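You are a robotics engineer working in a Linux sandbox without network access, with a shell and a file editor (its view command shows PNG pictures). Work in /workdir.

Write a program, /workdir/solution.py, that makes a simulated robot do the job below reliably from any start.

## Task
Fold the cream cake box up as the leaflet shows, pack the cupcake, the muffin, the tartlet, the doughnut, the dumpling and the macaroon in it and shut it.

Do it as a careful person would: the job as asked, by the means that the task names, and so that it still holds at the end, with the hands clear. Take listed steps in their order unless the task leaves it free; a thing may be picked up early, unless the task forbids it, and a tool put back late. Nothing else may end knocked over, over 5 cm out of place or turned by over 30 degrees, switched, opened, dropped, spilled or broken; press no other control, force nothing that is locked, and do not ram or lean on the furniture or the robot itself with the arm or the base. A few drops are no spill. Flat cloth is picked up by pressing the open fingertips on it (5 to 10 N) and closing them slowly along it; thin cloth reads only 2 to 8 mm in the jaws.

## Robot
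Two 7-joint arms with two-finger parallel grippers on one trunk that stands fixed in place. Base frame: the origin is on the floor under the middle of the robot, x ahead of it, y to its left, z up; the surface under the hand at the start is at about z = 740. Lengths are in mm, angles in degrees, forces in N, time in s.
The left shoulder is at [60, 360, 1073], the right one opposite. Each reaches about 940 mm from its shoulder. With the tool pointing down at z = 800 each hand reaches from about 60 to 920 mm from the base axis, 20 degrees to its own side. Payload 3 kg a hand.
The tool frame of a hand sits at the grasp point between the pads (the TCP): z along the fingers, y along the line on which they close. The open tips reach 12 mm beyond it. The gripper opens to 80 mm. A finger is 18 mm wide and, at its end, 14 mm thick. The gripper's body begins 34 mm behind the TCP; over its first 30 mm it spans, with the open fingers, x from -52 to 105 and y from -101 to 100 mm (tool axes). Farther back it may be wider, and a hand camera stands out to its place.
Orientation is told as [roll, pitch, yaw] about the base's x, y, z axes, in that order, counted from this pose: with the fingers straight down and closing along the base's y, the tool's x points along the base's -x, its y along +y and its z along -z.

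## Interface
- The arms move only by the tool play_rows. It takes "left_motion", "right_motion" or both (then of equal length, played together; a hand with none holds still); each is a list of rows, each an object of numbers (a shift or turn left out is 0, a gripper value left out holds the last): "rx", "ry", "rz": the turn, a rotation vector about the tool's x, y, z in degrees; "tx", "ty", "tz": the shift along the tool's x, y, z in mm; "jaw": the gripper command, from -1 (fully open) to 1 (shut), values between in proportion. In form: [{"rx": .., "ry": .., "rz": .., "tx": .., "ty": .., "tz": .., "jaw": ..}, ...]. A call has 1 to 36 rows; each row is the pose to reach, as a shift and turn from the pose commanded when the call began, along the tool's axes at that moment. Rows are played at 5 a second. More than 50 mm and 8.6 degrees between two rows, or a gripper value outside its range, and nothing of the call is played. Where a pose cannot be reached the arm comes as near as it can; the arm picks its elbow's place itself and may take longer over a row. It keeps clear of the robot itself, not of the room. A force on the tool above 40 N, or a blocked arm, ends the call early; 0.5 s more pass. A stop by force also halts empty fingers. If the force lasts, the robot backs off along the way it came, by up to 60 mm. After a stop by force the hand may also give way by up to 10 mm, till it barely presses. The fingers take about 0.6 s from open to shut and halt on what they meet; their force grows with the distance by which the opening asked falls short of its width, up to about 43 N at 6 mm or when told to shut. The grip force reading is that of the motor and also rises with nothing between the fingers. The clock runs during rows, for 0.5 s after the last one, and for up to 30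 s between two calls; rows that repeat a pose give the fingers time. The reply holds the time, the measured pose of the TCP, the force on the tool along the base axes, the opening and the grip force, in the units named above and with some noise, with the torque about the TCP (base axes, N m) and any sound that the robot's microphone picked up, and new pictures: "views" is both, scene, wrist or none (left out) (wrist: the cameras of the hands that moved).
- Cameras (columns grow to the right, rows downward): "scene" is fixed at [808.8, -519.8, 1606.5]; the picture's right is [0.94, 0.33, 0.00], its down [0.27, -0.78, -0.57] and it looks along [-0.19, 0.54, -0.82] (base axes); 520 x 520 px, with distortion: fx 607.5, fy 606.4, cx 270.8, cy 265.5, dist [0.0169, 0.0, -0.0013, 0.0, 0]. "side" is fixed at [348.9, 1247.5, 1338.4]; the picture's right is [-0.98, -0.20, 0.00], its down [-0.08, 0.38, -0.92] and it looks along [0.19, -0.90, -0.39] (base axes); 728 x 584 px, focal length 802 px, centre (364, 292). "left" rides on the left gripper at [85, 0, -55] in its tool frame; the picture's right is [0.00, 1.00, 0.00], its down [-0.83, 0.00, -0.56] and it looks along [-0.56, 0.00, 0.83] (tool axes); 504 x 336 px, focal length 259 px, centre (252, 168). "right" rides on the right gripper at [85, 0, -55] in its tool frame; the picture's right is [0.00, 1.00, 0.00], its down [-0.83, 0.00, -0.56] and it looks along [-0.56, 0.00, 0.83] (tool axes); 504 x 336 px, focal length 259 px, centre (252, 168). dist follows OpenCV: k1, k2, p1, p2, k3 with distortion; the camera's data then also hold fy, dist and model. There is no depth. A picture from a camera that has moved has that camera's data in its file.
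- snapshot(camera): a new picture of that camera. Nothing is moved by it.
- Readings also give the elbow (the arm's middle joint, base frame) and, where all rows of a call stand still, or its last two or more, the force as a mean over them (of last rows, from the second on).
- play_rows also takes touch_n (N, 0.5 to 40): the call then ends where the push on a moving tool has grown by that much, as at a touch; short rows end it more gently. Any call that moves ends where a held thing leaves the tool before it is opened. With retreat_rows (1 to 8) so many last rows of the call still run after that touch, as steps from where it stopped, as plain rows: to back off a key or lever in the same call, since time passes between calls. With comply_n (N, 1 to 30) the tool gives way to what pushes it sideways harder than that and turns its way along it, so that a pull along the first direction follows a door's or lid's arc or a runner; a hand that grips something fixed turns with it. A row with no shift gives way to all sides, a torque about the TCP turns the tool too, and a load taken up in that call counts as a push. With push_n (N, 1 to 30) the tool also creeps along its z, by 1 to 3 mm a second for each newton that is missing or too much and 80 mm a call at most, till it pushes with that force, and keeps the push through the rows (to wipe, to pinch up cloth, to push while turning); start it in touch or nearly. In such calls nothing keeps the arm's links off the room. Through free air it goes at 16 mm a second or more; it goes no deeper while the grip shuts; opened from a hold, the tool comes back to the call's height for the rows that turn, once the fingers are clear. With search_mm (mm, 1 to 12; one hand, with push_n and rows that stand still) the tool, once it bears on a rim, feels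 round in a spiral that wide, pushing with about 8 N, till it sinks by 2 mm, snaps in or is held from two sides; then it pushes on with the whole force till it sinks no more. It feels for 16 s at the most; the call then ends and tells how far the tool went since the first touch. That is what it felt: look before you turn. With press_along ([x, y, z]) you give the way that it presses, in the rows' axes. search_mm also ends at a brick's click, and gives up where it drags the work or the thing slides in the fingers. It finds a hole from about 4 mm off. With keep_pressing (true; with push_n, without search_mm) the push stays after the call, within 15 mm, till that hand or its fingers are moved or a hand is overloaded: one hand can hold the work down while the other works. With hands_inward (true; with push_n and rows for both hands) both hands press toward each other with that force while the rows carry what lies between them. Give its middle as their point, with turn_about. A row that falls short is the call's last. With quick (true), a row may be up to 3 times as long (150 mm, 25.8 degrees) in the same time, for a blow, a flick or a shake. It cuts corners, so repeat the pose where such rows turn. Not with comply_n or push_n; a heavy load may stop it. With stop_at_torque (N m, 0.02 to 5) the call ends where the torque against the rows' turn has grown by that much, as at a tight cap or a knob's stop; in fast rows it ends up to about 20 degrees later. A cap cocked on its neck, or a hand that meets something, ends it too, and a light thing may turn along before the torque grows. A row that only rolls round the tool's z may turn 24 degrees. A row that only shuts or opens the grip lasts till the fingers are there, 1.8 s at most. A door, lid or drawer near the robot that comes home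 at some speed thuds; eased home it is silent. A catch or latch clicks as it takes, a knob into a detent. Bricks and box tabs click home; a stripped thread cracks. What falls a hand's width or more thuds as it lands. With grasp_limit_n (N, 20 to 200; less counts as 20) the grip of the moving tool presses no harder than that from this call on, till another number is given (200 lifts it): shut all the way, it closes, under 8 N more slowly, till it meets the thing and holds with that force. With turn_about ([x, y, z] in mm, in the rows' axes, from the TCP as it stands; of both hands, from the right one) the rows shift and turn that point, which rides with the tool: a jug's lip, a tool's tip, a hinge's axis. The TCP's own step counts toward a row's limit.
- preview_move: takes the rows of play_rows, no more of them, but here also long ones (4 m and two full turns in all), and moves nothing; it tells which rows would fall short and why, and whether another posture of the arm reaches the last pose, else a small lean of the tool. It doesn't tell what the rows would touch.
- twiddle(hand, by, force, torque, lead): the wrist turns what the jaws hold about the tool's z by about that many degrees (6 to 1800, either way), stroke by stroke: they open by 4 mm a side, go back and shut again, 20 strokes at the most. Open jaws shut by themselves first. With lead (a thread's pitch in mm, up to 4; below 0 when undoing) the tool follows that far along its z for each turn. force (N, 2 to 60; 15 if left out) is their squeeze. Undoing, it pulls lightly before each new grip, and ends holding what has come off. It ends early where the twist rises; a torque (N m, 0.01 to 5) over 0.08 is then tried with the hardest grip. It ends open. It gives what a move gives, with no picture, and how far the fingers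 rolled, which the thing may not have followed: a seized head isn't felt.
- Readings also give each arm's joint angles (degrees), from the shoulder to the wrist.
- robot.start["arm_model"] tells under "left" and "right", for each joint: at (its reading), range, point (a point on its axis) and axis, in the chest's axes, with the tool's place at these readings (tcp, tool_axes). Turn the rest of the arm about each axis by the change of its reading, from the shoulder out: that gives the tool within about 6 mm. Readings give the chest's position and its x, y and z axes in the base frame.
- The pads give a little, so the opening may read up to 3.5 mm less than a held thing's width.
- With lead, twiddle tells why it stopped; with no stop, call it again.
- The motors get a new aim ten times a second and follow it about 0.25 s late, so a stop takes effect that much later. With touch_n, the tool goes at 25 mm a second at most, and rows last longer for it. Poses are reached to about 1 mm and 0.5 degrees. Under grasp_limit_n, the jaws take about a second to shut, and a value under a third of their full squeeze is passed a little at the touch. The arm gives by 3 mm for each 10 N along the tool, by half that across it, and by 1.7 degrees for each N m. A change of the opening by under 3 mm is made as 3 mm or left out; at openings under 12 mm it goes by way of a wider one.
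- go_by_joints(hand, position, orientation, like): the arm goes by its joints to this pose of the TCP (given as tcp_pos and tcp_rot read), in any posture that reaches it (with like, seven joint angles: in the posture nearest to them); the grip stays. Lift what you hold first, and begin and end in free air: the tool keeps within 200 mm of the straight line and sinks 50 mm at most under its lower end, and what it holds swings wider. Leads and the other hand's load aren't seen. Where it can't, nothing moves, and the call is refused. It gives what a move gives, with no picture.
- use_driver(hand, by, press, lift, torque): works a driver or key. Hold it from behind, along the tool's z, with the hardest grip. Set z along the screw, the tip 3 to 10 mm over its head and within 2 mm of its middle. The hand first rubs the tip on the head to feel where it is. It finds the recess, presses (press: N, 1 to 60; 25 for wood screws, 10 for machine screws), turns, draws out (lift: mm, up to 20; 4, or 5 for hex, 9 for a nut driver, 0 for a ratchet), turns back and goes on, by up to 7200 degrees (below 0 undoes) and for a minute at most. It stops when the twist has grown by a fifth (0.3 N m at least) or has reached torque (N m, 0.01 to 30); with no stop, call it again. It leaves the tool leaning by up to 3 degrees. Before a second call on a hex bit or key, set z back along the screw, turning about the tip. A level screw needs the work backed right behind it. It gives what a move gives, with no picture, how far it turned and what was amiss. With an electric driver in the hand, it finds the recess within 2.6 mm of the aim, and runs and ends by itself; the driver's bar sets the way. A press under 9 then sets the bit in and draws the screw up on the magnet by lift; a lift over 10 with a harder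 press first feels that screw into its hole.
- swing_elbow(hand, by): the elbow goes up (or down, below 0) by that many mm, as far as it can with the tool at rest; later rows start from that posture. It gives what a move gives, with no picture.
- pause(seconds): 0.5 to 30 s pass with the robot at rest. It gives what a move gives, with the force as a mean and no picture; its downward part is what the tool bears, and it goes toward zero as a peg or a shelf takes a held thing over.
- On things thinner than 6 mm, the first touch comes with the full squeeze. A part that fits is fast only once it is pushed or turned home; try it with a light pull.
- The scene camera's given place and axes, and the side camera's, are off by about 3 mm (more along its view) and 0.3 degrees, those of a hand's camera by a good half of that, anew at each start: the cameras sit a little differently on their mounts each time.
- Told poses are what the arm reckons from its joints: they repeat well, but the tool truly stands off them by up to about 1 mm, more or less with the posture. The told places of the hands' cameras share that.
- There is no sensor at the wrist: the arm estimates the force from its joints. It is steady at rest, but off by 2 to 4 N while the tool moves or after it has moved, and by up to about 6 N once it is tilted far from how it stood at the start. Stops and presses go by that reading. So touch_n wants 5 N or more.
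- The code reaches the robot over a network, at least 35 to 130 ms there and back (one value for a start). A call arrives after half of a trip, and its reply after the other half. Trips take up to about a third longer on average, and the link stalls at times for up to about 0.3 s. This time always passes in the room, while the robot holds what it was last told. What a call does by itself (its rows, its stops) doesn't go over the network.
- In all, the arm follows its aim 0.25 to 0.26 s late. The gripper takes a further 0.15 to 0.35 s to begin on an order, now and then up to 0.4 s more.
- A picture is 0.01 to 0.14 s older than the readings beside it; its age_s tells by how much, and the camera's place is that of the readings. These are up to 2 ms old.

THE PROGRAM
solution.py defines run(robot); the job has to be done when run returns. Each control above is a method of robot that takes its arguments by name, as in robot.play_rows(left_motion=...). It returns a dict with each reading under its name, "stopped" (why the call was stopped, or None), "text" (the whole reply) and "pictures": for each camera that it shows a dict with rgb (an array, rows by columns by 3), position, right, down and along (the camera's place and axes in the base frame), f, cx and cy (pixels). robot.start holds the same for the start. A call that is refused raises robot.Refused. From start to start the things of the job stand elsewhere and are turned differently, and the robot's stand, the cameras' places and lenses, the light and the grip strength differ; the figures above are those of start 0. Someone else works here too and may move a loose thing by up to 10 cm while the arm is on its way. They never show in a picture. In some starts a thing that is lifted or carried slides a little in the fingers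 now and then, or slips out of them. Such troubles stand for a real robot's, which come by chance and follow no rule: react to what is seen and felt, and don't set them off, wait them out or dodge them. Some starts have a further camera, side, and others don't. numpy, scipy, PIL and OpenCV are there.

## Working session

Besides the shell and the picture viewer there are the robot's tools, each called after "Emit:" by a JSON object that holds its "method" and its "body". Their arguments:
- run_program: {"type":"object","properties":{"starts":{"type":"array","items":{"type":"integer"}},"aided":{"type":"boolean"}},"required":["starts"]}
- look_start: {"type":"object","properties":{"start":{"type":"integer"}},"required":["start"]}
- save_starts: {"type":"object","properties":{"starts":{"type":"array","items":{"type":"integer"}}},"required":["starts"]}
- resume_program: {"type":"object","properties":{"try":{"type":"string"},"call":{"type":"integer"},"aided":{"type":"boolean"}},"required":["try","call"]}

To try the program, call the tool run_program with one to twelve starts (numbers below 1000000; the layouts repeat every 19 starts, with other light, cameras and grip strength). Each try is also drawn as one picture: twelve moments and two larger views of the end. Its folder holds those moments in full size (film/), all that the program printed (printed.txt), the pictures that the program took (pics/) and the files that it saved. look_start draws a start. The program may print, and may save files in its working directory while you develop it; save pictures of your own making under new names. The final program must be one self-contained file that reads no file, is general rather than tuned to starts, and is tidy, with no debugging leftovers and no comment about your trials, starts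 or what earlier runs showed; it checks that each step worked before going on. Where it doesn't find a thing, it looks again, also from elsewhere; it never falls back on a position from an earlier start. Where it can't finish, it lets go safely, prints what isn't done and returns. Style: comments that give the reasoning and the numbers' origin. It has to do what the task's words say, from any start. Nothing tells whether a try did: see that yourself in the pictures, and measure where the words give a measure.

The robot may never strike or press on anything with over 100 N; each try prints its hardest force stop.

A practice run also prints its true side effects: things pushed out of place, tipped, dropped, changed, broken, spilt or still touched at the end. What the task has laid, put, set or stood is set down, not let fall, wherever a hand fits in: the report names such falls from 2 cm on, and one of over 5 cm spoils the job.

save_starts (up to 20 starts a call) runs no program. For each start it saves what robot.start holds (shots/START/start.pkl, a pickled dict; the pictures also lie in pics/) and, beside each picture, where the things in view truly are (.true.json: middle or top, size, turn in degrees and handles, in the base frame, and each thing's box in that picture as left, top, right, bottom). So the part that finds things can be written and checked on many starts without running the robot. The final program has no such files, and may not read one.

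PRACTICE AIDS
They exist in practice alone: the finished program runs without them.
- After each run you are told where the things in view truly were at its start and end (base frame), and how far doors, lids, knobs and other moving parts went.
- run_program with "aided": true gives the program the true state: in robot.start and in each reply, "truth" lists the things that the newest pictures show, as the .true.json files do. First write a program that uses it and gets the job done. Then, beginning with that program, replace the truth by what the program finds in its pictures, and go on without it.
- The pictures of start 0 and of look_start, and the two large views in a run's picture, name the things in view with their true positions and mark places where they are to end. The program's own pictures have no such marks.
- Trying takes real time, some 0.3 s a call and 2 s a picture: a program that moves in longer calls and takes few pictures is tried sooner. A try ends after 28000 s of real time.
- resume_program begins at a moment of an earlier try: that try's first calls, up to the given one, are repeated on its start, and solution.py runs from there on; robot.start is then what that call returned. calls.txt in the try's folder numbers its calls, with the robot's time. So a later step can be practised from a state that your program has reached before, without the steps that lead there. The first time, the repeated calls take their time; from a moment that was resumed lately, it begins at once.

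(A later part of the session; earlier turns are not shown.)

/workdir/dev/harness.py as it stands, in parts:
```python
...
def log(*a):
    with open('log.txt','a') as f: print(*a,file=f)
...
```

Emit:
{"method": "run_program", "body": {"starts": [4,15,0], "aided": true}}

```text
start 4: the program ran to its end; ended at 657 s after 408 calls; force stops 3, the hardest at 45 N; side effects: none; picture: runs/088_start4/film.png
truly, at the start (base frame, mm): cream cake box middle [584.0, 150.0, 741.0], turned 0.0 degrees; cupcake middle [466.0, -120.0, 754.0], turned 124.0 degrees; cream cake box inside top [584.0, 152.0, 743.0], turned 0.0 degrees; muffin middle [565.0, -83.0, 755.0], turned 15.0 degrees; tartlet middle [477.0, -211.0, 752.0], turned -88.0 degrees; doughnut middle [648.0, -83.0, 754.0], turned 21.0 degrees; dumpling middle [593.0, -291.0, 755.0], turned -113.0 degrees; macaroon middle [612.0, -189.0, 755.0], turned -29.0 degrees; cream cake box left side middle [463.0, 151.0, 741.0], turned to 0.0 degrees (shut 90.0, open 0.0); cream cake box back wall middle [584.0, 249.0, 741.0], turned to -0.0 degrees (shut 90.0, open 0.0); cream cake box left back ear middle [464.0, 249.0, 741.0], turned to 0.0 degrees (shut 90.0, open 0.0); cream cake box front wall middle [583.0, 52.0, 741.0], turned to -0.0 degrees (shut 90.0, open 0.0); cream cake box left front ear middle [463.0, 51.0, 741.0], turned to -0.0 degrees (shut 90.0, open 0.0); cream cake box wall top middle [583.0, 27.0, 741.0], turned to -0.0 degrees (shut 90.0, open 0.0); cream cake box right side middle [704.0, 150.0, 741.0], turned to 0.0 degrees (shut 90.0, open 0.0); cream cake box inner wall middle [583.0, 3.0, 741.0], turned to 0.0 degrees (shut 90.0, open 0.0)
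truly, at the end (base frame, mm): cream cake box middle [545.0, 217.0, 742.0], turned -3.0 degrees; cupcake middle [466.0, -120.0, 754.0], turned 124.0 degrees; cream cake box inside top [545.0, 219.0, 743.0], turned -3.0 degrees; muffin middle [565.0, -83.0, 755.0], turned 15.0 degrees; tartlet middle [477.0, -211.0, 752.0], turned -88.0 degrees; doughnut middle [648.0, -83.0, 754.0], turned 21.0 degrees; dumpling middle [593.0, -291.0, 755.0], turned -113.0 degrees; macaroon middle [612.0, -189.0, 755.0], turned -29.0 degrees; cream cake box inner wall middle [540.0, 117.0, 805.0], turned to 8.5 degrees (shut 90.0, open 0.0); cream cake box wall top middle [540.0, 116.0, 781.0], turned to 28.0 degrees (shut 90.0, open 0.0); cream cake box right front ear middle [620.0, 134.0, 769.0], turned to 77.1 degrees (shut 90.0, open 0.0); cream cake box front wall middle [540.0, 128.0, 759.0], turned to 55.6 degrees (shut 90.0, open 0.0); cream cake box right side middle [650.0, 212.0, 762.0], turned to 74.2 degrees (shut 90.0, open 0.0); cream cake box left front ear middle [461.0, 142.0, 769.0], turned to 76.9 degrees (shut 90.0, open 0.0); cream cake box right back ear middle [631.0, 292.0, 769.0], turned to 76.1 degrees (shut 90.0, open 0.0); cream cake box left side middle [440.0, 223.0, 762.0], turned to 73.9 degrees (shut 90.0, open 0.0)
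truly, parts that move: cream cake box left side turns from 90 (shut) to 0 (open) degrees: 0 at the start, 0 to 133.9 on the way, 73.9 at the end; cream cake box back wall turns from 90 (shut) to 0 (open) degrees: -0 at the start, -0.1 to -0 on the way, -0 at the end; cream cake box left back ear turns from 90 (shut) to 0 (open) degrees: 0 at the start, 0 to 144.6 on the way, 83 at the end; cream cake box front wall turns from 90 (shut) to 0 (open) degrees: -0 at the start, -0 to 99.3 on the way, 55.6 at the end; cream cake box left front ear turns from 90 (shut) to 0 (open) degrees: -0 at the start, -0.1 to 129 on the way, 76.9 at the end; cream cake box wall top turns from 90 (shut) to 0 (open) degrees: -0 at the start, -0.5 to 51.4 on the way, 28 at the end; cream cake box right side turns from 90 (shut) to 0 (open) degrees: 0 at the start, 0 to 131.7 on the way, 74.2 at the end; cream cake box inner wall turns from 90 (shut) to 0 (open) degrees: 0 at the start, -0.2 to 21.4 on the way, 8.5 at the end
survey [584.  150.6] -0.4 6  FOOD ERR [('macaroon', 7)]
1 slide  t49 v4:  moved [-29.  19.  -1.] FOOD ERR [('macaroon', 7)]
2 fold_side RS t91 v6: RS=18 FOOD ERR [('macaroon', 7)]
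3 fold_side RS t137 v8: RS=33 FOOD ERR [('macaroon', 7)]
4 fold_side LS t192 v10: LS=31 FOOD ERR [('macaroon', 7)]
5 fold_side RS t235 v12: RS=76 FOOD ERR [('macaroon', 7)]
6 fold_side LS t278 v14: LS=78 FOOD ERR [('macaroon', 7)]
7 fold_ear LFE t314 v16: LFE=62 FOOD ERR [('macaroon', 7)]
8 fold_ear RFE t349 v18: RFE=58 FOOD ERR [('macaroon', 7)]
9 fold_ear LBE t385 v20: LS=75 LBE=80 FOOD ERR [('macaroon', 7)]
10 fold_ear RBE t420 v22: RS=74 RBE=74 FOOD ERR [('macaroon', 7)]
11 fold_front  t461 v24: FW=4 WT=-6 IW=-3 FOOD ERR [('macaroon', 7)]
12 fold_front  t502 v26: FW=18 LS=72 RS=70 FOOD ERR [('macaroon', 7)]
Setback: stopped in row 6 (right hand): the force on the tool passed its limit at 40 N (the readings are from after the stop); the commanded pose is now the measured one
13 fold_front  t533 v28: FW=46 WT=12 IW=32 LS=78 LFE=153 RS=76 RFE=75 moved [15. 69. -1.] ANG ERR {'IW': (32, 8.5), 'WT': (12, 26.9)} FOOD ERR [('macaroon', 7)]
Setback: the box has been moved
14 fold_front  t557 v30: FW=51 WT=4 IW=35 LFE=87 RFE=58 ANG ERR {'IW': (35, 8.5), 'WT': (4, 26.9), 'RFE': (58, 76.8), 'LFE': (87, 77.6)} FOOD ERR [('macaroon', 7)]
Setback: stopped in row 4 (right hand): the force on the tool passed its limit at 43 N (the readings are from after the stop); the commanded pose is now the measured one
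15 fold_front  t585 v32: FW=48 WT=11 LS=74 LFE=147 RS=73 RFE=148 moved [ 9. 61.  3.] ANG ERR {'IW': (33, 8.5), 'WT': (11, 26.9)} FOOD ERR [('cupcake', 8), ('macaroon', 7)]
Setback: stopped in row 4 (right hand): the force on the tool passed its limit at 45 N (the readings are from after the stop); the commanded pose is now the measured one
16 fold_front  t618 v34: WT=3 IW=45 LFE=144 moved [-7. 64.  1.] ANG ERR {'IW': (45, 8.5), 'WT': (3, 28.1)} FOOD ERR [('cupcake', 8), ('macaroon', 7)]
Setback: the hands found no room at the front wall
17 fold_front  t657 v36: FW=60 WT=-3 IW=37 LFE=75 LBE=78 RFE=75 moved [ -35. -149.   -6.] ANG ERR {'IW': (37, 8.5), 'WT': (-3, 28.0)} FOOD ERR [('cupcake', 8), ('macaroon', 7)]
UNFINISHED the front wall does not stay folded

start 15: the program ran to its end; ended at 436 s after 361 calls; force stops 1, the hardest at 40 N; side effects: none; picture: runs/088_start15/film.png
truly, at the start (base frame, mm): cream cake box middle [577.0, 132.0, 741.0], turned -4.0 degrees; cupcake middle [392.0, -119.0, 754.0], turned -174.0 degrees; cream cake box inside top [577.0, 134.0, 743.0], turned -4.0 degrees; muffin middle [470.0, -335.0, 755.0], turned 161.0 degrees; tartlet middle [564.0, -170.0, 752.0], turned 108.0 degrees; doughnut middle [685.0, -154.0, 754.0], turned 4.0 degrees; dumpling middle [441.0, -253.0, 755.0], turned -90.0 degrees; macaroon middle [471.0, -87.0, 755.0], turned -44.0 degrees; cream cake box right back ear middle [703.0, 221.0, 741.0], turned to 0.0 degrees (shut 90.0, open 0.0); leaflet middle [855.0, 111.0, 873.0], turned -93.0 degrees; cream cake box right side middle [697.0, 124.0, 741.0], turned to 0.0 degrees (shut 90.0, open 0.0); cream cake box back wall middle [583.0, 230.0, 741.0], turned to -0.0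 degrees (shut 90.0, open 0.0); cream cake box right lid wing middle [700.0, 318.0, 741.0], turned to 0.0 degrees (shut 90.0, open 0.0); cream cake box lid middle [590.0, 323.0, 741.0], turned to 0.0 degrees (shut 90.0, open 0.0); cream cake box right front ear middle [690.0, 24.0, 741.0], turned to -0.0 degrees (shut 90.0, open 0.0); cream cake box front wall middle [570.0, 34.0, 741.0], turned to -0.0 degrees (shut 90.0, open 0.0)
truly, at the end (base frame, mm): cream cake box middle [534.0, 167.0, 742.0], turned -6.0 degrees; cupcake middle [392.0, -119.0, 754.0], turned -174.0 degrees; cream cake box inside top [534.0, 169.0, 743.0], turned -6.0 degrees; muffin middle [470.0, -335.0, 755.0], turned 161.0 degrees; tartlet middle [564.0, -170.0, 752.0], turned 108.0 degrees; doughnut middle [685.0, -154.0, 754.0], turned 4.0 degrees; dumpling middle [441.0, -253.0, 755.0], turned -90.0 degrees; macaroon middle [471.0, -87.0, 755.0], turned -44.0 degrees; cream cake box lid middle [553.0, 357.0, 741.0], turned to -0.0 degrees (shut 90.0, open 0.0); cream cake box lid flap middle [561.0, 445.0, 741.0], turned to 0.0 degrees (shut 90.0, open 0.0); cream cake box inner wall middle [520.0, 20.0, 742.0], turned to -0.0 degrees (shut 90.0, open 0.0); cream cake box wall top middle [522.0, 44.0, 742.0], turned to -0.0 degrees (shut 90.0, open 0.0); cream cake box left lid wing middle [443.0, 371.0, 742.0], turned to 0.1 degrees (shut 90.0, open 0.0); cream cake box front wall middle [525.0, 69.0, 742.0], turned to 0.0 degrees (shut 90.0, open 0.0); cream cake box right front ear middle [643.0, 55.0, 749.0], turned to 0.0 degrees (shut 90.0, open 0.0); cream cake box back wall middle [544.0, 265.0, 742.0], turned to 0.0 degrees (shut 90.0, open 0.0)
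truly, parts that move: cream cake box right back ear turns from 90 (shut) to 0 (open) degrees: 0 at the start, 0 to 0 on the way, 0 at the end; cream cake box right side turns from 90 (shut) to 0 (open) degrees: 0 at the start, 0 to 20.1 on the way, 20 at the end; cream cake box back wall turns from 90 (shut) to 0 (open) degrees: -0 at the start, -0 to -0 on the way, 0 at the end; cream cake box right lid wing turns from 90 (shut) to 0 (open) degrees: 0 at the start, 0 to 0 on the way, 0 at the end; cream cake box lid turns from 90 (shut) to 0 (open) degrees: 0 at the start, 0 to 0 on the way, -0 at the end; cream cake box right front ear turns from 90 (shut) to 0 (open) degrees: -0 at the start, -0 to -0 on the way, 0 at the end; cream cake box front wall turns from 90 (shut) to 0 (open) degrees: -0 at the start, -0 to -0 on the way, 0 at the end; cream cake box left back ear turns from 90 (shut) to 0 (open) degrees: 0 at the start, 0 to 0 on the way, 0 at the end
survey [576.5 130.9] -3.8 6 
1 slide  t53 v4:  moved [-44.  33.  -2.]
2 fold_side RS t96 v6: RS=20
Setback: a pose was out of reach
3 fold_side LS t144 v8: 
Setback: a pose was out of reach
4 fold_side LS t192 v10: 
Setback: a pose was out of reach
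5 fold_side LS t240 v12: 
6 fold_side LS t292 v14: 
Setback: stopped in row 2 (left hand): the force on the tool passed its limit at 40 N (the readings are from after the stop); the commanded pose is now the measured one
7 fold_side LS t335 v16: 
Setback: a pose was out of reach
8 fold_side LS t384 v18: 
9 fold_side LS t435 v20: 
UNFINISHED the left side does not stay folded

start 0: the program ran to its end; ended at 830 s after 666 calls; force stops 6, the hardest at 42 N; side effects: none; picture: runs/088_start0/film.png
truly, at the start (base frame, mm): cream cake box middle [572.0, 117.0, 741.0], turned 1.0 degrees; cupcake middle [590.0, -228.0, 754.0], turned -3.0 degrees; cream cake box inside top [572.0, 119.0, 743.0], turned 1.0 degrees; muffin middle [720.0, -254.0, 755.0], turned -153.0 degrees; tartlet middle [611.0, -96.0, 752.0], turned 5.0 degrees; doughnut middle [448.0, -168.0, 754.0], turned 89.0 degrees; dumpling middle [528.0, -154.0, 755.0], turned -11.0 degrees; macaroon middle [733.0, -76.0, 755.0], turned 81.0 degrees; cream cake box left side middle [452.0, 115.0, 741.0], turned to 0.0 degrees (shut 90.0, open 0.0); cream cake box back wall middle [570.0, 215.0, 741.0], turned to -0.0 degrees (shut 90.0, open 0.0); cream cake box left back ear middle [450.0, 212.0, 741.0], turned to 0.0 degrees (shut 90.0, open 0.0); cream cake box front wall middle [574.0, 19.0, 741.0], turned to -0.0 degrees (shut 90.0, open 0.0); cream cake box left front ear middle [454.0, 14.0, 741.0], turned to -0.0 degrees (shut 90.0, open 0.0); cream cake box lid middle [569.0, 308.0, 741.0], turned to 0.0 degrees (shut 90.0, open 0.0); cream cake box left lid wing middle [458.0, 309.0, 741.0], turned to 0.0 degrees (shut 90.0, open 0.0); cream cake box wall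 top middle [575.0, -6.0, 741.0], turned to -0.0 degrees (shut 90.0, open 0.0)
truly, at the end (base frame, mm): cream cake box middle [591.0, 219.0, 742.0], turned -6.0 degrees; cupcake middle [590.0, -228.0, 754.0], turned -3.0 degrees; cream cake box inside top [591.0, 221.0, 743.0], turned -6.0 degrees; muffin middle [720.0, -254.0, 755.0], turned -153.0 degrees; tartlet middle [611.0, -96.0, 752.0], turned 5.0 degrees; doughnut middle [448.0, -168.0, 754.0], turned 89.0 degrees; dumpling middle [528.0, -154.0, 755.0], turned -11.0 degrees; macaroon middle [733.0, -76.0, 755.0], turned 81.0 degrees; cream cake box left back ear middle [518.0, 304.0, 768.0], turned to 79.8 degrees (shut 90.0, open 0.0); cream cake box inner wall middle [580.0, 115.0, 803.0], turned to 6.8 degrees (shut 90.0, open 0.0); cream cake box lid middle [609.0, 409.0, 742.0], turned to 0.0 degrees (shut 90.0, open 0.0); cream cake box back wall middle [600.0, 317.0, 742.0], turned to -0.0 degrees (shut 90.0, open 0.0); cream cake box left lid wing middle [499.0, 423.0, 742.0], turned to 0.1 degrees (shut 90.0, open 0.0); cream cake box right back ear middle [678.0, 289.0, 768.0], turned to 79.6 degrees (shut 90.0, open 0.0); cream cake box wall top middle [580.0, 116.0, 779.0], turned to 29.4 degrees (shut 90.0, open 0.0); cream cake box lid flap middle [618.0, 498.0, 741.0], turned to 0.0 degrees (shut 90.0, open 0.0)
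truly, parts that move: cream cake box left side turns from 90 (shut) to 0 (open) degrees: 0 at the start, -0.1 to 132.5 on the way, 77.7 at the end; cream cake box back wall turns from 90 (shut) to 0 (open) degrees: -0 at the start, -0 to 0.1 on the way, -0 at the end; cream cake box left back ear turns from 90 (shut) to 0 (open) degrees: 0 at the start, 0 to 139.2 on the way, 79.8 at the end; cream cake box front wall turns from 90 (shut) to 0 (open) degrees: -0 at the start, -0 to 96.3 on the way, 94.8 at the end; cream cake box left front ear turns from 90 (shut) to 0 (open) degrees: -0 at the start, -0 to 118.2 on the way, 118.2 at the end; cream cake box lid turns from 90 (shut) to 0 (open) degrees: 0 at the start, 0 to 0.1 on the way, 0 at the end; cream cake box left lid wing turns from 90 (shut) to 0 (open) degrees: 0 at the start, 0 to 0.1 on the way, 0.1 at the end; cream cake box wall top turns from 90 (shut) to 0 (open) degrees: -0 at the start, -0.3 to 54.5 on the way, 29.4 at the end
survey [571.8 116.5] 1.1 6 
1 slide  t52 v4:  moved [-14.  36.  -1.]
2 fold_side RS t95 v6: RS=15
3 fold_side RS t139 v8: RS=32
Setback: stopped in row 6 (right hand): the force on the tool passed its limit at 40 N (the readings are from after the stop); the commanded pose is now the measured one
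4 fold_side LS t178 v10: 
5 fold_side LS t226 v12: 
6 fold_side LS t272 v14: LS=5
7 fold_side LS t321 v16: LS=7
8 fold_side LS t373 v18: LS=30 moved [ 3. -1. -1.]
9 fold_side RS t411 v20: RS=77
10 fold_side LS t453 v22: LS=76
11 fold_ear LFE t489 v24: LFE=60
12 fold_ear RFE t524 v26: RFE=57
13 fold_ear LBE t559 v28: LBE=76
14 fold_ear RBE t595 v30: RBE=78
Setback: stopped in row 9 (left hand): the force on the tool passed its limit at 40 N (the readings are from after the stop); the commanded pose is now the measured one
15 fold_front  t626 v32: FW=4 WT=-5 IW=-3
Setback: stopped in row 9 (left hand): the force on the tool passed its limit at 40 N (the readings are from after the stop); the commanded pose is now the measured one
16 fold_front  t658 v34: 
Setback: stopped in row 9 (left hand): the force on the tool passed its limit at 40 N (the readings are from after the stop); the commanded pose is now the measured one
17 fold_front  t690 v36:  ANG ERR {'FW': (5, 0.6)}
18 fold_front  t729 v38:  ANG ERR {'FW': (5, 0.4)}
Setback: stopped in row 9 (left hand): the force on the tool passed its limit at 40 N (the readings are from after the stop); the commanded pose is now the measured one
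19 fold_front  t760 v40:  ANG ERR {'FW': (5, 0.3)}
20 fold_front  t800 v42: FW=19 WT=-3 LS=71 RS=69
Setback: stopped in row 7 (right hand): the force on the tool passed its limit at 42 N (the readings are from after the stop); the commanded pose is now the measured one
21 fold_front  t830 v44: FW=48 WT=17 IW=27 LS=76 LFE=154 LBE=150 RS=78 RFE=78 moved [16. 68.  1.] ANG ERR {'LBE': (150, 79.8), 'IW': (27, 6.8), 'WT': (17, 29.4)}
UNFINISHED the front wall does not stay folded
```

```bash
cd /workdir; cat > dev/lg.sh <<'E'
#!/bin/bash
# lg.sh run from to
sed -n "/^== $2 /,/^${3:-$2} /p" /workdir/runs/$1/log.txt | grep -v "rehearsal failed" | sed 's/  */ /g; s/\[ /[/g; s/ \]/]/g' | cut -c1-${4:-150}
E
chmod +x dev/lg.sh; dev/lg.sh 088_start15 3; dev/lg.sh 088_start15 6; dev/lg.sh 088_start0 4 5
```

```text
== 3 fold_side LS
 r 111.4 [79.7 -30. 29.3] e [-0. -0.1 -0.3] F [-0.3 -0. 2.3] w 0.0 30.1 | oF [-0.1 -1.6 -2.1]
 r 118.0 [79.9 -30.1 17.8] e [2.8 2.6 11.7] F [-1.3 -0.7 21.1] w 0.0 30.2 | oF [-0.9 0.2 -1.6]
 confirm v7 [1.1 -0.4] -0.3 
 PAIR ('left', -90, 0) [-110. -60. 74.] hold ('right', -30, 35) (80, -30) 5.8 s cpu
 l 121.6 [-109.8 -60.1 14.1] e [-0.3 -0.1 1.5] F [-1.3 1.6 2.2] w 76.0 1.0 | oF [-1.2 -0.6 21.3]
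 l 123.9 [-104.2 -60.3 13.8] e [-2.7 -0.3 3.7] F [-10.3 0.9 10.6] w 76.8 3.6 | oF [-0.5 -0.1 20.8]
 l 124.9 [-104. -60.3 13.7] e [-6. -1.1 2.4] F [-16.9 -1.1 10.2] w 77.0 4.1 | oF [8.8 2.4 20.2]
 r 124.9 [78.9 -29.4 17.8] e [6.8 1.5 12.5] F [8.8 2.4 20.2] w 0.0 30.1 | oF [-16.9 -1.1 10.2]
 TXT ['left hand out of reach, approached as far as the arm can: row 12 (row 12: the arm would meet the other arm; short by 4.0 mm and 0.0 degrees)']
 l 127.9 [-84.7 -59.1 37.] e [-5.9 0.1 -4.5] F [-2.5 -1.2 -0.5] w 76.0 0.1 | oF [5.7 0.1 21.1]
 r 129.8 [77.7 -29.7 25.6] e [-0.5 -0.1 -0.3] F [-1.3 -0.7 0.5] w 0.0 30.2 | oF [-2.4 -1.2 -0.6]
3 fold_side LS t144 v8: real 172
== 6 fold_side LS
 r 255.6 [79.2 -0.3 29.] e [-0.6 -0.5 -0.6] F [-0.1 -2.2 1.6] w 0.0 28.8 | oF [1. -0.8 -0.8]
 r 262.1 [79.9 -0.2 17.9] e [2.7 2.6 11.8] F [-0.5 0.6 21.8] w 0.0 27.9 | oF [-0.4 -0.2 -2.4]
 confirm v13 [1.6 -0.7] -0.6 POSE ERR [1.8 -1.1 -0.3] tilt 0
 PAIR ('left', -89, 0) [-110. -31. 74.] hold ('right', -29, 35) (80, 0) 5.8 s cpu
 l 265.5 [-109. -30.2 14.3] e [0.2 -0.2 0.4] F [-0.8 -1. 0.5] w 76.0 0.1 | oF [-0.4 0.6 21.8]
 l 267.7 [-104.5 -30.8 14.2] e [-3.4 -0.8 3.9] F [-13.4 0.4 13.1] w 76.2 1.3 | oF [1.1 1.4 21.3]
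 l 268.7 [-103.8 -31. 14.4] e [-4.6 -1.4 3.4] F [-16. -2.6 11.8] w 76.2 0.3 | oF [7. 2.6 19.]
 r 268.7 [78.9 0.8 17.7] e [5.8 1.5 12.1] F [7. 2.6 19.] w 0.0 29.3 | oF [-16. -2.6 11.8]
 l 269.6 [-103.7 -31. 14.5] e [-5.4 -1.6 3.2] F [-18.2 -1.9 12.5] w 76.2 0.4 | oF [8.5 1.3 20.3]
 r 269.6 [78.9 0.8 17.7] e [6.7 1.3 12.2] F [8.5 1.3 20.3] w 0.0 29.1 | oF [-18.2 -1.9 12.5]
 l 273.1 [-79.3 -29.4 40.2] e [0. 0. -0.1] F [-0.9 -1. -1.9] w 76.0 0.1 | oF [5.9 -0.8 22.3]
 r 278.4 [78.2 0.6 18.2] e [2.7 1.9 12.1] F [-0.9 -0.3 22.5] w 0.0 29.1 | oF [-0.6 0.4 -1.4]
 l 278.4 [-97.2 -30.6 40.4] e [0. -0.6 0.1] F [-0.6 0.4 -1.4] w 76.0 0.0 | oF [-0.9 -0.3 22.5]
 l 279.2 [-108.8 -29.9 40.6] e [0.2 0.1 0.3] F [-0.8 1.1 -0.6] w 76.0 0.1 | oF [-0.3 0.4 21.8]
 r 281.0 [78. 0.2 25.4] e [-0.3 -0.4 -0.8] F [-0.3 -0.9 1.6] w 0.0 29.2 | oF [-0.8 1. -0.5]
6 fold_side LS t292 v14: real 352
== 4 fold_side LS
 r 151.2 [75.1 2.2 28.7] e [-0.7 -0.2 -0.1] F [0.9 -0.4 3.7] w 0.0 31.7 | oF [-2. 0.2 0.2]
 r 157.7 [75.3 2. 16.] e [2.4 2.2 10.7] F [-0. -1.6 20.4] w 0.0 30.7 | oF [0.4 1.6 0.6]
 confirm v9 [0.3 -0.4] 0.1 
 PAIR ('left', -90, 0) [-110. 61. 74.] hold ('right', 150, -17) (80, 0) 5.9 s cpu
 l 161.1 [-109.6 59.4 14.2] e [-0. -0.6 1.6] F [-0.4 0.4 3.4] w 75.8 0.1 | oF [0.3 -1.6 20.6]
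 l 163.2 [-103.4 60.3 14.] e [-1.8 0.3 3.8] F [-6.7 4.2 13.3] w 76.5 2.8 | oF [1.3 -0.9 19.9]
 l 164.4 [-101.3 60.9 13.9] e [-4.6 -0. 1.9] F [-14.4 2.1 10.6] w 77.4 7.0 | oF [11. 0.8 17.]
 r 164.4 [75.1 1.7 16.] e [6.4 0.5 11.6] F [11. 0.8 17.] w 0.0 31.0 | oF [-14.4 2.1 10.6]
 l 165.1 [-101.2 61. 13.9] e [-6.1 -0.2 1.3] F [-15.2 1.7 8.1] w 77.4 7.4 | oF [10.7 0.4 17.5]
 r 165.1 [75.1 1.7 16.] e [6.4 0.5 11.6] F [10.7 0.4 17.5] w 0.0 31.3 | oF [-15.2 1.7 8.1]
 l 165.9 [-99.5 61.7 14.] e [-5.7 0.2 1.] F [-14. 1.5 7.9] w 77.1 6.1 | oF [10. -0.9 17.8]
 r 165.9 [75.2 1.2 16.] e [6.5 0. 11.6] F [10. -0.9 17.8] w 0.0 30.4 | oF [-14. 1.5 7.9]
 TXT ['stopped in row 6 (right hand): the force on the tool passed its limit at 40 N (the readings are from after the stop); the commanded pose is now
 l 167.6 [-94.1 62.4 22.1] e [-19.6 0.9 -21.2] F [-0.9 2.4 0.4] w 75.8 0.0 | oF [1.6 -1.4 3.4]
 r 168.7 [76.3 0.8 24.2] e [0.8 -0.4 -0.2] F [0.4 -1.2 2.7] w 0.0 0.0 | oF [-0.9 2.2 0.6]
4 fold_side LS t178 v10: real 215
== 5 fold_side LS
 r 191.0 [76. 1.7 28.4] e [0.2 -0.7 -0.4] F [-0.1 -1.1 2.1] w 0.0 28.4 | oF [-0.8 1.3 0.6]
 r 197.5 [76. 2. 16.1] e [3.1 2.2 10.8] F [-2.3 1.7 18.7] w 0.0 29.0 | oF [0.5 1.6 -0.1]
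 confirm v11 [0.1 -0.3] 0.0 
 PAIR ('left', -90, 0) [-109. 60. 74.] hold ('right', 150, -17) (80, 0) 6.4 s cpu
 l 200.8 [-109.8 60.2 14.2] e [-0.4 0.2 1.] F [0.2 2.4 1.6] w 75.5 0.0 | oF [-2.3 1.5 18.9]
 l 203.0 [-103.4 60.3 14.1] e [-2. 0.3 3.9] F [-8.9 3.3 10.8] w 76.2 1.0 | oF [-1.4 1.8 18.4]
 l 203.9 [-102.2 60.9 14.] e [-4.7 0.2 2.3] F [-12.7 1.9 11.] w 76.8 3.9 | oF [8.3 1.7 16.2]
 r 203.9 [75.9 1.3 16.1] e [7.8 0.1 11.9] F [8.3 1.7 16.2] w 0.0 29.0 | oF [-12.7 1.9 11.]
 l 204.7 [-101.3 61.5 14.1] e [-6.1 0.4 1.6] F [-15.4 2.5 10.6] w 76.8 3.7 | oF [9.5 0.7 16.1]
 r 204.7 [76.2 1.1 16.1] e [8.1 -0.1 11.9] F [9.5 0.7 16.1] w 0.0 29.1 | oF [-15.4 2.5 10.6]
 l 205.4 [-100.6 62. 14.2] e [-6.5 0.6 1.3] F [-17.3 4. 11.3] w 76.8 4.5 | oF [9.7 0.1 16.4]
 r 205.4 [76.4 0.8 16.1] e [8.3 -0.4 11.9] F [9.7 0.1 16.4] w 0.0 28.6 | oF [-17.3 4. 11.3]
 l 208.6 [-75.5 61.4 43.4] e [-0.5 0.1 0.8] F [-0.6 0.4 -0.6] w 75.8 0.0 | oF [6.1 -2. 19.]
 r 213.9 [75.2 0.6 16.] e [2.4 0.5 10.7] F [-5.1 -4. 21.] w 0.0 28.7 | oF [0.2 1.4 0.1]
 l 213.9 [-97.8 59.9 41.2] e [-0.5 -0.1 0.9] F [0.2 1.4 0.1] w 75.8 0.1 | oF [-5.1 -4. 21.]
 l 214.8 [-110.2 59.6 41.2] e [-0.8 -0.4 0.9] F [0.5 2.2 -0.7] w 75.8 0.0 | oF [-4.8 -3.4 20.7]
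 r 216.4 [75.4 -0. 23.1] e [0.1 -0.7 -0.9] F [0.4 -1. 0.2] w 0.0 29.0 | oF [0.5 2.4 -0.8]
5 fold_side LS t226 v12: real 279
```

```bash
cd /workdir && dev/lg.sh 088_start4 2 | head -11; dev/lg.sh 088_start0 15; dev/lg.sh 088_start0 18 | sed -n 2,12p;  dev/lg.sh 088_start4 12 13
```

```text
== 2 fold_side RS
 l 56.7 [-116. -32.6 29.] e [-0.2 -0.2 0.2] F [-1.7 -1.4 0.8] w 0.0 22.7 | oF [1.8 -2.3 0.4]
 l 63.3 [-116.1 -32. 17.3] e [3.1 -1.5 12.] F [-0.2 -3.7 28.7] w 0.0 23.5 | oF [-0. -3.2 -1.1]
 confirm v5 [-0. -0.1] -0.1 FOOD ERR [('macaroon', 7)]
 PAIR ('right', 90, 0) [110. -30. 74.] hold ('left', -30, -17) (-120, -30) 2.3 s cpu
 r 66.7 [109.3 -29.6 14.4] e [-0.2 0.4 1.8] F [-3.5 -4.1 5.2] w 75.6 0.1 | oF [0.2 -3.7 28.6]
 r 68.8 [103.5 -30.3 14.] e [1.9 -0.3 3.6] F [5.9 -0.8 6.2] w 76.6 2.2 | oF [-0.1 -3.9 28.8]
 r 70.0 [102.5 -30.5 13.9] e [7.1 -2. 5.] F [18.5 -0. 4.4] w 78.2 6.5 | oF [-12.5 -8. 27.9]
 l 70.0 [-116.1 -32. 17.3] e [-2.5 -2.7 10.2] F [-12.5 -8. 27.9] w 0.0 23.1 | oF [18.5 -0. 4.4]
 r 73.2 [74.9 -29. 39.] e [-1.2 -0.5 -0.1] F [2.3 -0.9 -0.6] w 75.9 0.1 | oF [-10.4 -4.7 26.9]
 l 78.5 [-115.4 -31.5 17.2] e [3.8 -0.9 11.9] F [2. -2.6 28.8] w 0.0 23.4 | oF [-0.8 -1.5 -0.5]
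== 15 fold_front 
 l 601.1 [2.6 56.5 29.6] e [0.2 0.8 0.8] F [-0.4 1.6 0.6] w 0.0 33.4 | oF [-1.7 -0.7 1.8]
 l 607.6 [2. 56.2 17.] e [3.4 -0.3 11.7] F [-0.3 -1.7 24.7] w 0.0 33.2 | oF [-0.2 -0.7 1.8]
 confirm v31 [-0.2 1.3] -0.1 
 PAIR ('right', 180, 0) [0. -137. 74.] hold ('left', -60, -17) (0, 60) 2.7 s cpu
 r 611.0 [0. -136.3 14.1] e [0. -1. 1.1] F [-1.3 -1. 4.9] w 75.8 0.5 | oF [-0. -1.5 23.8]
 r 613.1 [0.4 -129.8 13.3] e [0.4 -2.6 3.2] F [-1.6 -8.8 11.] w 76.5 3.8 | oF [0.2 -1.6 23.3]
 r 614.1 [0.5 -129.5 13.2] e [1. -4.5 2.6] F [-0.3 -12.1 10.3] w 76.8 4.8 | oF [-0.1 2.9 23.7]
 l 614.1 [2.1 54.9 17.] e [3.6 2.3 11.5] F [-0.1 2.9 23.7] w 0.0 33.3 | oF [-0.3 -12.1 10.3]
 TXT ['stopped in row 9 (left hand): the force on the tool passed its limit at 40 N (the readings are from after the stop); the commanded pose is now 
 l 617.5 [1.9 55.2 25.] e [-0.5 -0.4 -0.6] F [-0.1 2.5 0.4] w 0.0 0.1 | oF [-1.4 -0.8 2.3]
15 fold_front t626 v32: FW=4 WT=-5 IW=-3 real 769
 l 696.5 [2.2 55.1 27.9] e [-0.2 -0.7 -0.9] F [-0.6 1.7 1.3] w 0.0 28.7 | oF [0.5 1.2 -0.6]
 l 703.0 [1.7 55.4 16.7] e [3.1 -1.1 11.4] F [-0.2 -3.2 28.1] w 0.0 29.5 | oF [-0.8 -0.6 1.9]
 confirm v37 [0.9 1.5] 0.2 ANG ERR {'FW': (5, 0.6)}
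 PAIR ('right', 180, 0) [-1. -136. 74.] hold ('left', -60, -17) (0, 60) 2.7 s cpu
 r 706.6 [-0.2 -135.2 14.] e [-0.2 -0.3 0.6] F [-1.9 -0.4 3.8] w 75.8 0.0 | oF [-0.3 -3. 28.4]
 r 708.7 [-0.1 -129.6 13.4] e [-0.1 -2.7 3.4] F [-2.4 -8.8 10.5] w 76.5 3.7 | oF [-0.3 -2.3 28.]
 r 709.7 [-0. -129.3 13.3] e [0.5 -4.6 2.8] F [-3.6 -13.8 10.4] w 76.8 4.2 | oF [1. 4.1 27.3]
 l 709.7 [0.8 54.2 16.7] e [3.2 1.9 11.2] F [1. 4.1 27.3] w 0.0 28.8 | oF [-3.6 -13.8 10.4]
 l 717.9 [0.6 54.1 16.7] e [2.8 -0.9 11.4] F [-1.7 -1.2 28.4] w 0.0 28.9 | oF [-0. 1.1 1.5]
 l 720.6 [-0.2 54.1 23.8] e [-0.8 0. -0.9] F [0.9 2. 0.9] w 0.0 28.9 | oF [-0.1 1. 1.1]
18 fold_front t729 v38: ANG ERR {'FW': (5, 0.4)} real 882
== 12 fold_front 
 l 468.0 [3.7 57.5 28.5] e [-0.5 -0.1 -0.3] F [-2.3 0.3 -1.] w 0.0 20.2 | oF [1.1 -1.8 -1.3]
 l 474.7 [3.3 57.7 17.3] e [2.9 -0.8 12.] F [1.4 -0.2 24.6] w 0.0 19.8 | oF [0.3 -2.6 -0.2]
 confirm v25 [0.1 0.6] -0.1 FOOD ERR [('macaroon', 7)]
 PAIR ('right', 180, 0) [20. -136. 74.] hold ('left', -30, -17) (0, 60) 2.6 s cpu
 r 478.1 [20. -135. 14.9] e [-0. -0.1 1.8] F [-1.1 -3.3 4.4] w 75.9 0.0 | oF [1.4 -0.2 24.8]
 r 480.3 [19.7 -129.6 14.3] e [-0.3 -2.7 3.4] F [0. -11.2 9.2] w 76.9 3.6 | oF [1.3 0.2 24.5]
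 r 481.0 [19.7 -129.6 14.3] e [-0.1 -3.7 3.2] F [0.1 -13. 8.5] w 77.2 4.1 | oF [1. 1.7 25.]
 l 481.0 [3. 57.1 17.3] e [2.9 0.4 11.9] F [1. 1.7 25.] w 0.0 20.6 | oF [0.1 -13. 8.5]
 r 484.2 [20. -96.6 81.1] e [0.2 -2.1 1.1] F [-0.4 -10.4 2.4] w 76.9 2.9 | oF [0.4 2.1 25.3]
 l 489.3 [2.8 57.5 17.3] e [2.6 -0.3 12.] F [-1.3 -0.4 25.9] w 0.0 20.5 | oF [0.4 -0.2 0.1]
 l 492.4 [2. 57.7 25.3] e [-0.8 0.2 0.] F [-1.4 -0.5 -0.8] w 0.0 20.2 | oF [-1.1 -0.5 -0.6]
12 fold_front t502 v26: FW=18 LS=72 RS=70 FOOD ERR [('macaroon', 7)] real 592
== 13 fold_front 
 l 508.8 [-70.4 105.1 26.7] e [-0.4 0.1 -0.1] F [-0.9 0.6 0.2] w 0.0 23.3 | oF [2. -1.2 -1.5]
 l 515.6 [-71. 105.3 15.3] e [2.9 -0.4 12.] F [-1.5 1. 28.7] w 0.0 23.8 | oF [-0.9 -3.5 1.8]
 confirm v27 [0.7 0.3] 0.2 FOOD ERR [('macaroon', 7)]
 PAIR ('right', 180, 0) [-1. -200. 74.] hold ('left', -60, 0) (-70, 105) 2.7 s cpu
 r 517.1 [-0.4 -200.2 27.9] e [-0.4 -0.1 -0.2] F [-1.7 -1.6 1.] w 28.1 0.0 | oF [-1.5 0.8 28.8]
 r 521.2 [0. -65.8 67.4] e [0. 0.9 8.4] F [-1.6 -9.6 17.4] w 27.1 0.2 | oF [-0.3 1.4 26.6]
 TXT ['stopped in row 6 (right hand): the force on the tool passed its limit at 40 N (the readings are from after the stop); the commanded pose is now
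 r 522.9 [2.2 -63.8 68.5] e [2.2 0.5 46.5] F [0.8 -5.4 7.4] w 27.7 0.0 | oF [-1.6 0.9 4.1]
 l 524.0 [-70.7 105.6 22.6] e [-0.2 0.2 -0.9] F [-0.6 -0.5 -0.4] w 0.0 23.5 | oF [3.8 -3.6 6.8]
13 fold_front t533 v28: FW=46 WT=12 IW=32 LS=78 LFE=153 RS=76 RFE=75 moved [15. 69. -1.] ANG ERR {'IW': (32, 8.5), 'WT': (12, 26.9)} FOOD ERR [('macar
```

```bash
cd /workdir && cat dev/x6.py; for r in 042 043 044 046 047; do echo "== $r"; sed -n '/^def run/,$p' runs/${r}_start0/solution.py | md5sum; done; sed -n '/^def run/,$p' runs/044_start0/solution.py; grep -v "^  l" runs/044_start0/printed.txt | sed 's/  */ /g; s/T \[[^]]*\]//; s/| oF.*//; s/\[\[.*//' | tail -52 | cut -c1-170
```

```text
def run(robot):
    d=Dev(robot); d.see('right')
    ev=d.box.axes[:,1]; W=28
    def back(R,p,w=W): return Pose(p-TIP*R[:,2]-(w/2+FINGER)*R[:,1]*np.sign(R[:,1]@ev),R,w)
    def pose(R,u,a,t,i,clear=0):
        b=d.box.bent({'front wall':a,'wall top':t,'inner wall':i})
        if a+t+i<90: p=b.place('inner wall',np.array([[u,-166.]]),0)[0]+7*R[:,2]
        else: p=b.place('inner wall',np.array([[u,-159.]]),0)[0]
        return back(R,p-clear*ev)
    strokes=[]
    for hand,u,yaw,pitch in product(HANDS,(-10,0,10),(0,180),(0,)):
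        R=upright(d.box.yaw+yaw,pitch)
        p=pose(R,u,12,8,1,8)
        strokes.append(Option(hand,[at_height(p,TABLE+74),p,pose(R,u,60,60,10),at_height(pose(R,u,88,82,10),TABLE+25)],abs(u)/40,(u,R)))
    s=d.set_up(strokes,{'front wall':90},lambda a,b:abs(b.how[0]-a.how[0])/30+b.how[1]/100); h=s.hand; u,R=s.how
    d.see(h); d.mark('ready')
    d.move(h,[pose(R,u,12.5,8,1,8)],20)
    for way in (((12.5,8,1),(15,14,6),(18,24,11),(20,38,13),(24,52,13),(28,66,12)),((40,64,10),(52,62,9),(64,60,8)),((74,60,8),(82,62,8)),((86,72,9),(88,82,10))):
        d.move(h,[pose(R,u,*x) for x in way],14); d.see(h); d.see('scene')
    d.mark('level')
    c=d.box.point(u,-78.5+W/2,0)
    for z in (40,34,28,21,14):
        d.move(h,[Pose(c+UP*(z+TIP),R,W)],3); d.see(h)
    d.mark('wiped')
    for w in (20,13,6):
        c=d.box.point(u,-78+max(w,9.5)/2,14+TIP)
        d.move(h,[Pose(c,R,w)]*3,3); d.see(h)
    d.mark('pinched')
    d.move(h,[Pose(c,R,26)]*4,3); d.see(h)
    d.move(h,[Pose(c+UP*80,R,26)],20); d.see(h); d.see('scene'); d.mark('rolled')
== 042
74d1ce507a7aedf098dd984138664f9e  -
== 043
91a1c15d774894c7b543b2111e411086  -
== 044
218e3737f0dcdceab5bb98af3472a8e9  -
== 046
ddf0b3187d4c56c857d4b9d4da54587f  -
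== 047
ce6cbf46227a3cae13697dfb4c1658c4  -
def run(robot):
    d=Dev(robot); d.see('right'); h='right'; u=-8
    R=d.aim[h].R
    z0=d.box.local(d.pose(h).p)[2]-TIP
    for w,z in ((17,z0),(24,z0),(25,17),(26,13),(26,9),(18,9),(12,9),(0,9),(0,9)):
        c=d.box.point(u,-78+max(w,12)/2,z+TIP)
        ok=d.play({h:d.rows(h,[Pose(c,R,w)],3)+[Pose(c,R,w)]*2}); print(w,z,d.reply['right_grip_width'],d.reply['right_grip_force']); d.see(h)
    d.mark('pinched')
    d.move(h,[Pose(c,R,26)]*4,3); d.see(h)
    d.move(h,[Pose(c+UP*80,R,26)],20); d.see(h); d.see('scene'); d.mark('rolled')
 SEE right {} 
17 23.100000000000023 18.2 18.5
 SEE right {'inner wall': 67.6, 'front wall': 88.6, 'back wall': 1.7} 
 r 341.8 [ -7.7 -66.6 35.5] e [ 0.3 -0.6 0.4] F [-1.5 -2.7 3.5]  w 22.4 
24 23.100000000000023 22.4 3.6
 SEE right {'wall top': 89.9, 'inner wall': 58.3, 'front wall': 89.8, 'left front ear': 90.8, 'right front ear': 90.9, 'back wall': -0.0} 
 r 343.9 [ -6.9 -66. 30.9] e [ 1.1 -0.5 1.9] F [-0.5 -0.3 7. ]  w 24.3 
25 17 24.3 2.0
 SEE right {'inner wall': 60.3, 'front wall': 88.4, 'wall top': 91.2, 'left front ear': 89.7, 'right front ear': 89.7} 
 r 345.3 [ -7.2 -65.8 26.9] e [ 0.8 -0.8 1.9] F [-0.1 -1.7 7.4]  w 24.6 
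26 13 24.6 2.4
 SEE right {'front wall': 90.1, 'wall top': 92.9, 'left front ear': 91.3, 'right front ear': 91.4} 
 r 346.7 [ -6.7 -65.8 23.2] e [ 1.3 -0.8 2.2] F [-0.6 -1.1 7.2]  w 24.3 
26 9 24.3 2.0
 SEE right {'wall top': 95.2} 
 r 348.6 [ -6.8 -68. 23.6] e [1.2 1. 2.6] F [0.1 1.4 5.6]  w 19.8 
18 9 19.8 14.2
 SEE right {'inner wall': 76.7, 'wall top': 85.3, 'left front ear': 89.7, 'right front ear': 89.7} 
 r 351.1 [ -7.1 -72.7 23.3] e [ 0.9 -0.7 2.3] F [-0.2 -1.1 2.5]  w 11.8 
 TX
12 9 11.8 4.5
 SEE right {'inner wall': 105.5, 'wall top': 70.2} 
 r 352.8 [ -7.2 -71.9 23.3] e [0.8 0.1 2.3] F [ 1.1 -1.4 6.4]  w 9.0 
0 9 9.0 43.0
 SEE right {'inner wall': 110.1} 
 r 354.0 [ -7.1 -72.4 23.3] e [ 0.9 -0.4 2.3] F [-0.2 -3.5 7.6]  w 9.0 
0 9 9.0 42.6
 SEE right {} 
# pinched 354.0 real 30
 SEE right {'inner wall': 86.3, 'front wall': 87.7} 
 SEE right {'inner wall': 58.9, 'wall top': 50.7, 'front wall': 52.1, 'left front ear': 84.5} 
 SEE scene {} 
# rolled 357.7 real 38
```

```bash
cd /workdir && grep -v "^  l" runs/042_start0/printed.txt | sed 's/  */ /g; s/T \[[^]]*\]//; s/| oF.*//; s/\[\[.*//' | head -36 | grep -v "{}" | cut -c1-190; grep -n "SEE" runs/043_start0/printed.txt | sed 's/\[\[.*//' | grep -v "{}" | head -16 | cut -c1-190; head -3 runs/044_start0/calls.txt
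```

```text
 PAIR ('right', 0, 0) [-10] hold ('left', -150, 0) (0, 190) 2.0 s
# ready 317.5 real 13
 r 321.0 [ -9.7 -134.7 73.4] e [ 0.3 -0.3 1.3] F [-1.2 -4. 4.4]  w 27.8 
 SEE right {'inner wall': 13.1, 'wall top': 60.6, 'front wall': 29.7} 
 SEE right {'inner wall': 9.1, 'wall top': 57.0, 'front wall': 64.4} 
 r 323.3 [ -9.8 -76.3 78.2] e [0.2 0.6 1.6] F [ 1.4 -2.8 5.6]  w 28.2 
 SEE right {'front wall': 83.8, 'left front ear': 98.4, 'right front ear': 102.5} 
 r 324.4 [ -9.7 -63.5 63.7] e [0.3 3.2 4.7] F [-0.4 1.8 11. ]  w 28.5 
 SEE right {'wall top': 65.5, 'inner wall': 13.2, 'front wall': 92.9, 'left front ear': 114.7, 'right front ear': 122.4} 
# level 324.4 real 26
 r 325.6 [-10. -62.7 61.2] e [-0. 1.8 9.2] F [-5.8 -6. 21.7]  w 27.5 
 SEE right {'inner wall': 17.3, 'left front ear': 115.6, 'right front ear': 124.1} 
 r 326.7 [ -9.6 -62.9 59.7] e [ 0.4 1.6 13.7] F [-6.5 -7.8 30.1]  w 27.5 
 SEE right {'wall top': 66.3, 'inner wall': 20.1, 'right front ear': 125.0} 
 r 327.8 [ -8.4 -61.8 60.6] e [ 1.6 2.7 20.6] F [-1. -3.3 8.3]  w 28.2 
 TX stopped in row 2 (right hand): the force on the tool passed its limit at 43 N (the readings are from after the stop); the commanded pose is now the measured one
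 SEE right {'wall top': 69.2, 'inner wall': 15.6, 'front wall': 91.9, 'left front ear': 113.0, 'right front ear': 119.3} 
 r 330.0 [ -8.9 -63.1 59.9] e [ 3. 3.4 26.9] F [-0.2 -0.8 5.5]  w 28.2 
 TX stopped in row 8 (right hand): the force on the tool passed its limit at 42 N (the readings are from after the stop); the commanded pose is now the measured one
 SEE right {'wall top': 71.5, 'front wall': 91.2, 'left front ear': 104.4, 'right front ear': 114.8} 
 r 332.4 [ -9.8 -63.7 54. ] e [ 3.1 3.9 28. ] F [-2.1 -2.2 7.5]  w 28.2 
 TX stopped in row 9 (right hand): the force on the tool passed its limit at 47 N (the readings are from after the stop); the commanded pose is now the measured one
 SEE right {'wall top': 70.7, 'inner wall': 32.2, 'left front ear': 98.1, 'right front ear': 105.1} 
# wiped 332.4 real 41
 r 335.0 [ -8.8 -66.1 34.8] e [1.2 1.9 8.8] F [-1.5 -1.5 2.1]  w 20.2 
 TX stopped in row 8 (right hand): the held thing left the tool; the commanded pose is now the measured one
 SEE right {'wall top': 97.7, 'inner wall': 54.0, 'left front ear': 91.9, 'right front ear': 91.8} 
 r 337.3 [ -8.1 -68.3 34.9] e [1.9 3.2 8.9] F [-2.3 2. 17.3]  w 17.3 
 SEE right {'wall top': 94.8, 'inner wall': 62.7, 'front wall': 89.5, 'left front ear': 89.6, 'right front ear': 89.6} 
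 r 338.5 [ -9. -69.6 35. ] e [1. 3.7 9. ] F [-5. 2.2 17.1]  w 17.0 
3:   SEE right {'wall top': 61.9, 'inner wall': 43.8, 'front wall': 84.4, 'left front ear': 124.9, 'right front ear': 136.3} 
6:   SEE right {'wall top': 63.4, 'inner wall': 41.7, 'front wall': 78.9, 'left front ear': 110.3, 'right front ear': 120.5} 
9:   SEE right {'wall top': 62.7, 'inner wall': 43.3, 'front wall': 86.1, 'left front ear': 116.6, 'right front ear': 129.8} 
13:   SEE right {'wall top': 58.7, 'inner wall': 46.2, 'left front ear': 109.2, 'right front ear': 123.6} 
17:   SEE right {'wall top': 59.3, 'left front ear': 105.5, 'right front ear': 118.7} 
21:   SEE right {'front wall': 89.8, 'left front ear': 108.3, 'right front ear': 122.3} 
25:   SEE right {'inner wall': 45.3, 'front wall': 91.1, 'left front ear': 106.3} 
29:   SEE right {'wall top': 58.9, 'inner wall': 40.5, 'left front ear': 101.1, 'right front ear': 107.9} 
33:   SEE right {'wall top': 74.1, 'inner wall': 29.2, 'front wall': 81.3, 'left front ear': 88.4, 'right front ear': 88.4} 
37:   SEE right {'wall top': 76.2, 'inner wall': 30.3, 'front wall': 89.2, 'left front ear': 91.0, 'right front ear': 91.1} 
41:   SEE right {'inner wall': 34.3, 'front wall': 69.9, 'left front ear': 87.5, 'right front ear': 87.5} 
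42:   SEE right {'inner wall': 38.0, 'wall top': 53.4, 'front wall': 51.9, 'left front ear': 85.1, 'right front ear': 83.4} 
1 0.1 s snapshot
2 14.9 s play_rows
3 17.4 s play_rows
```

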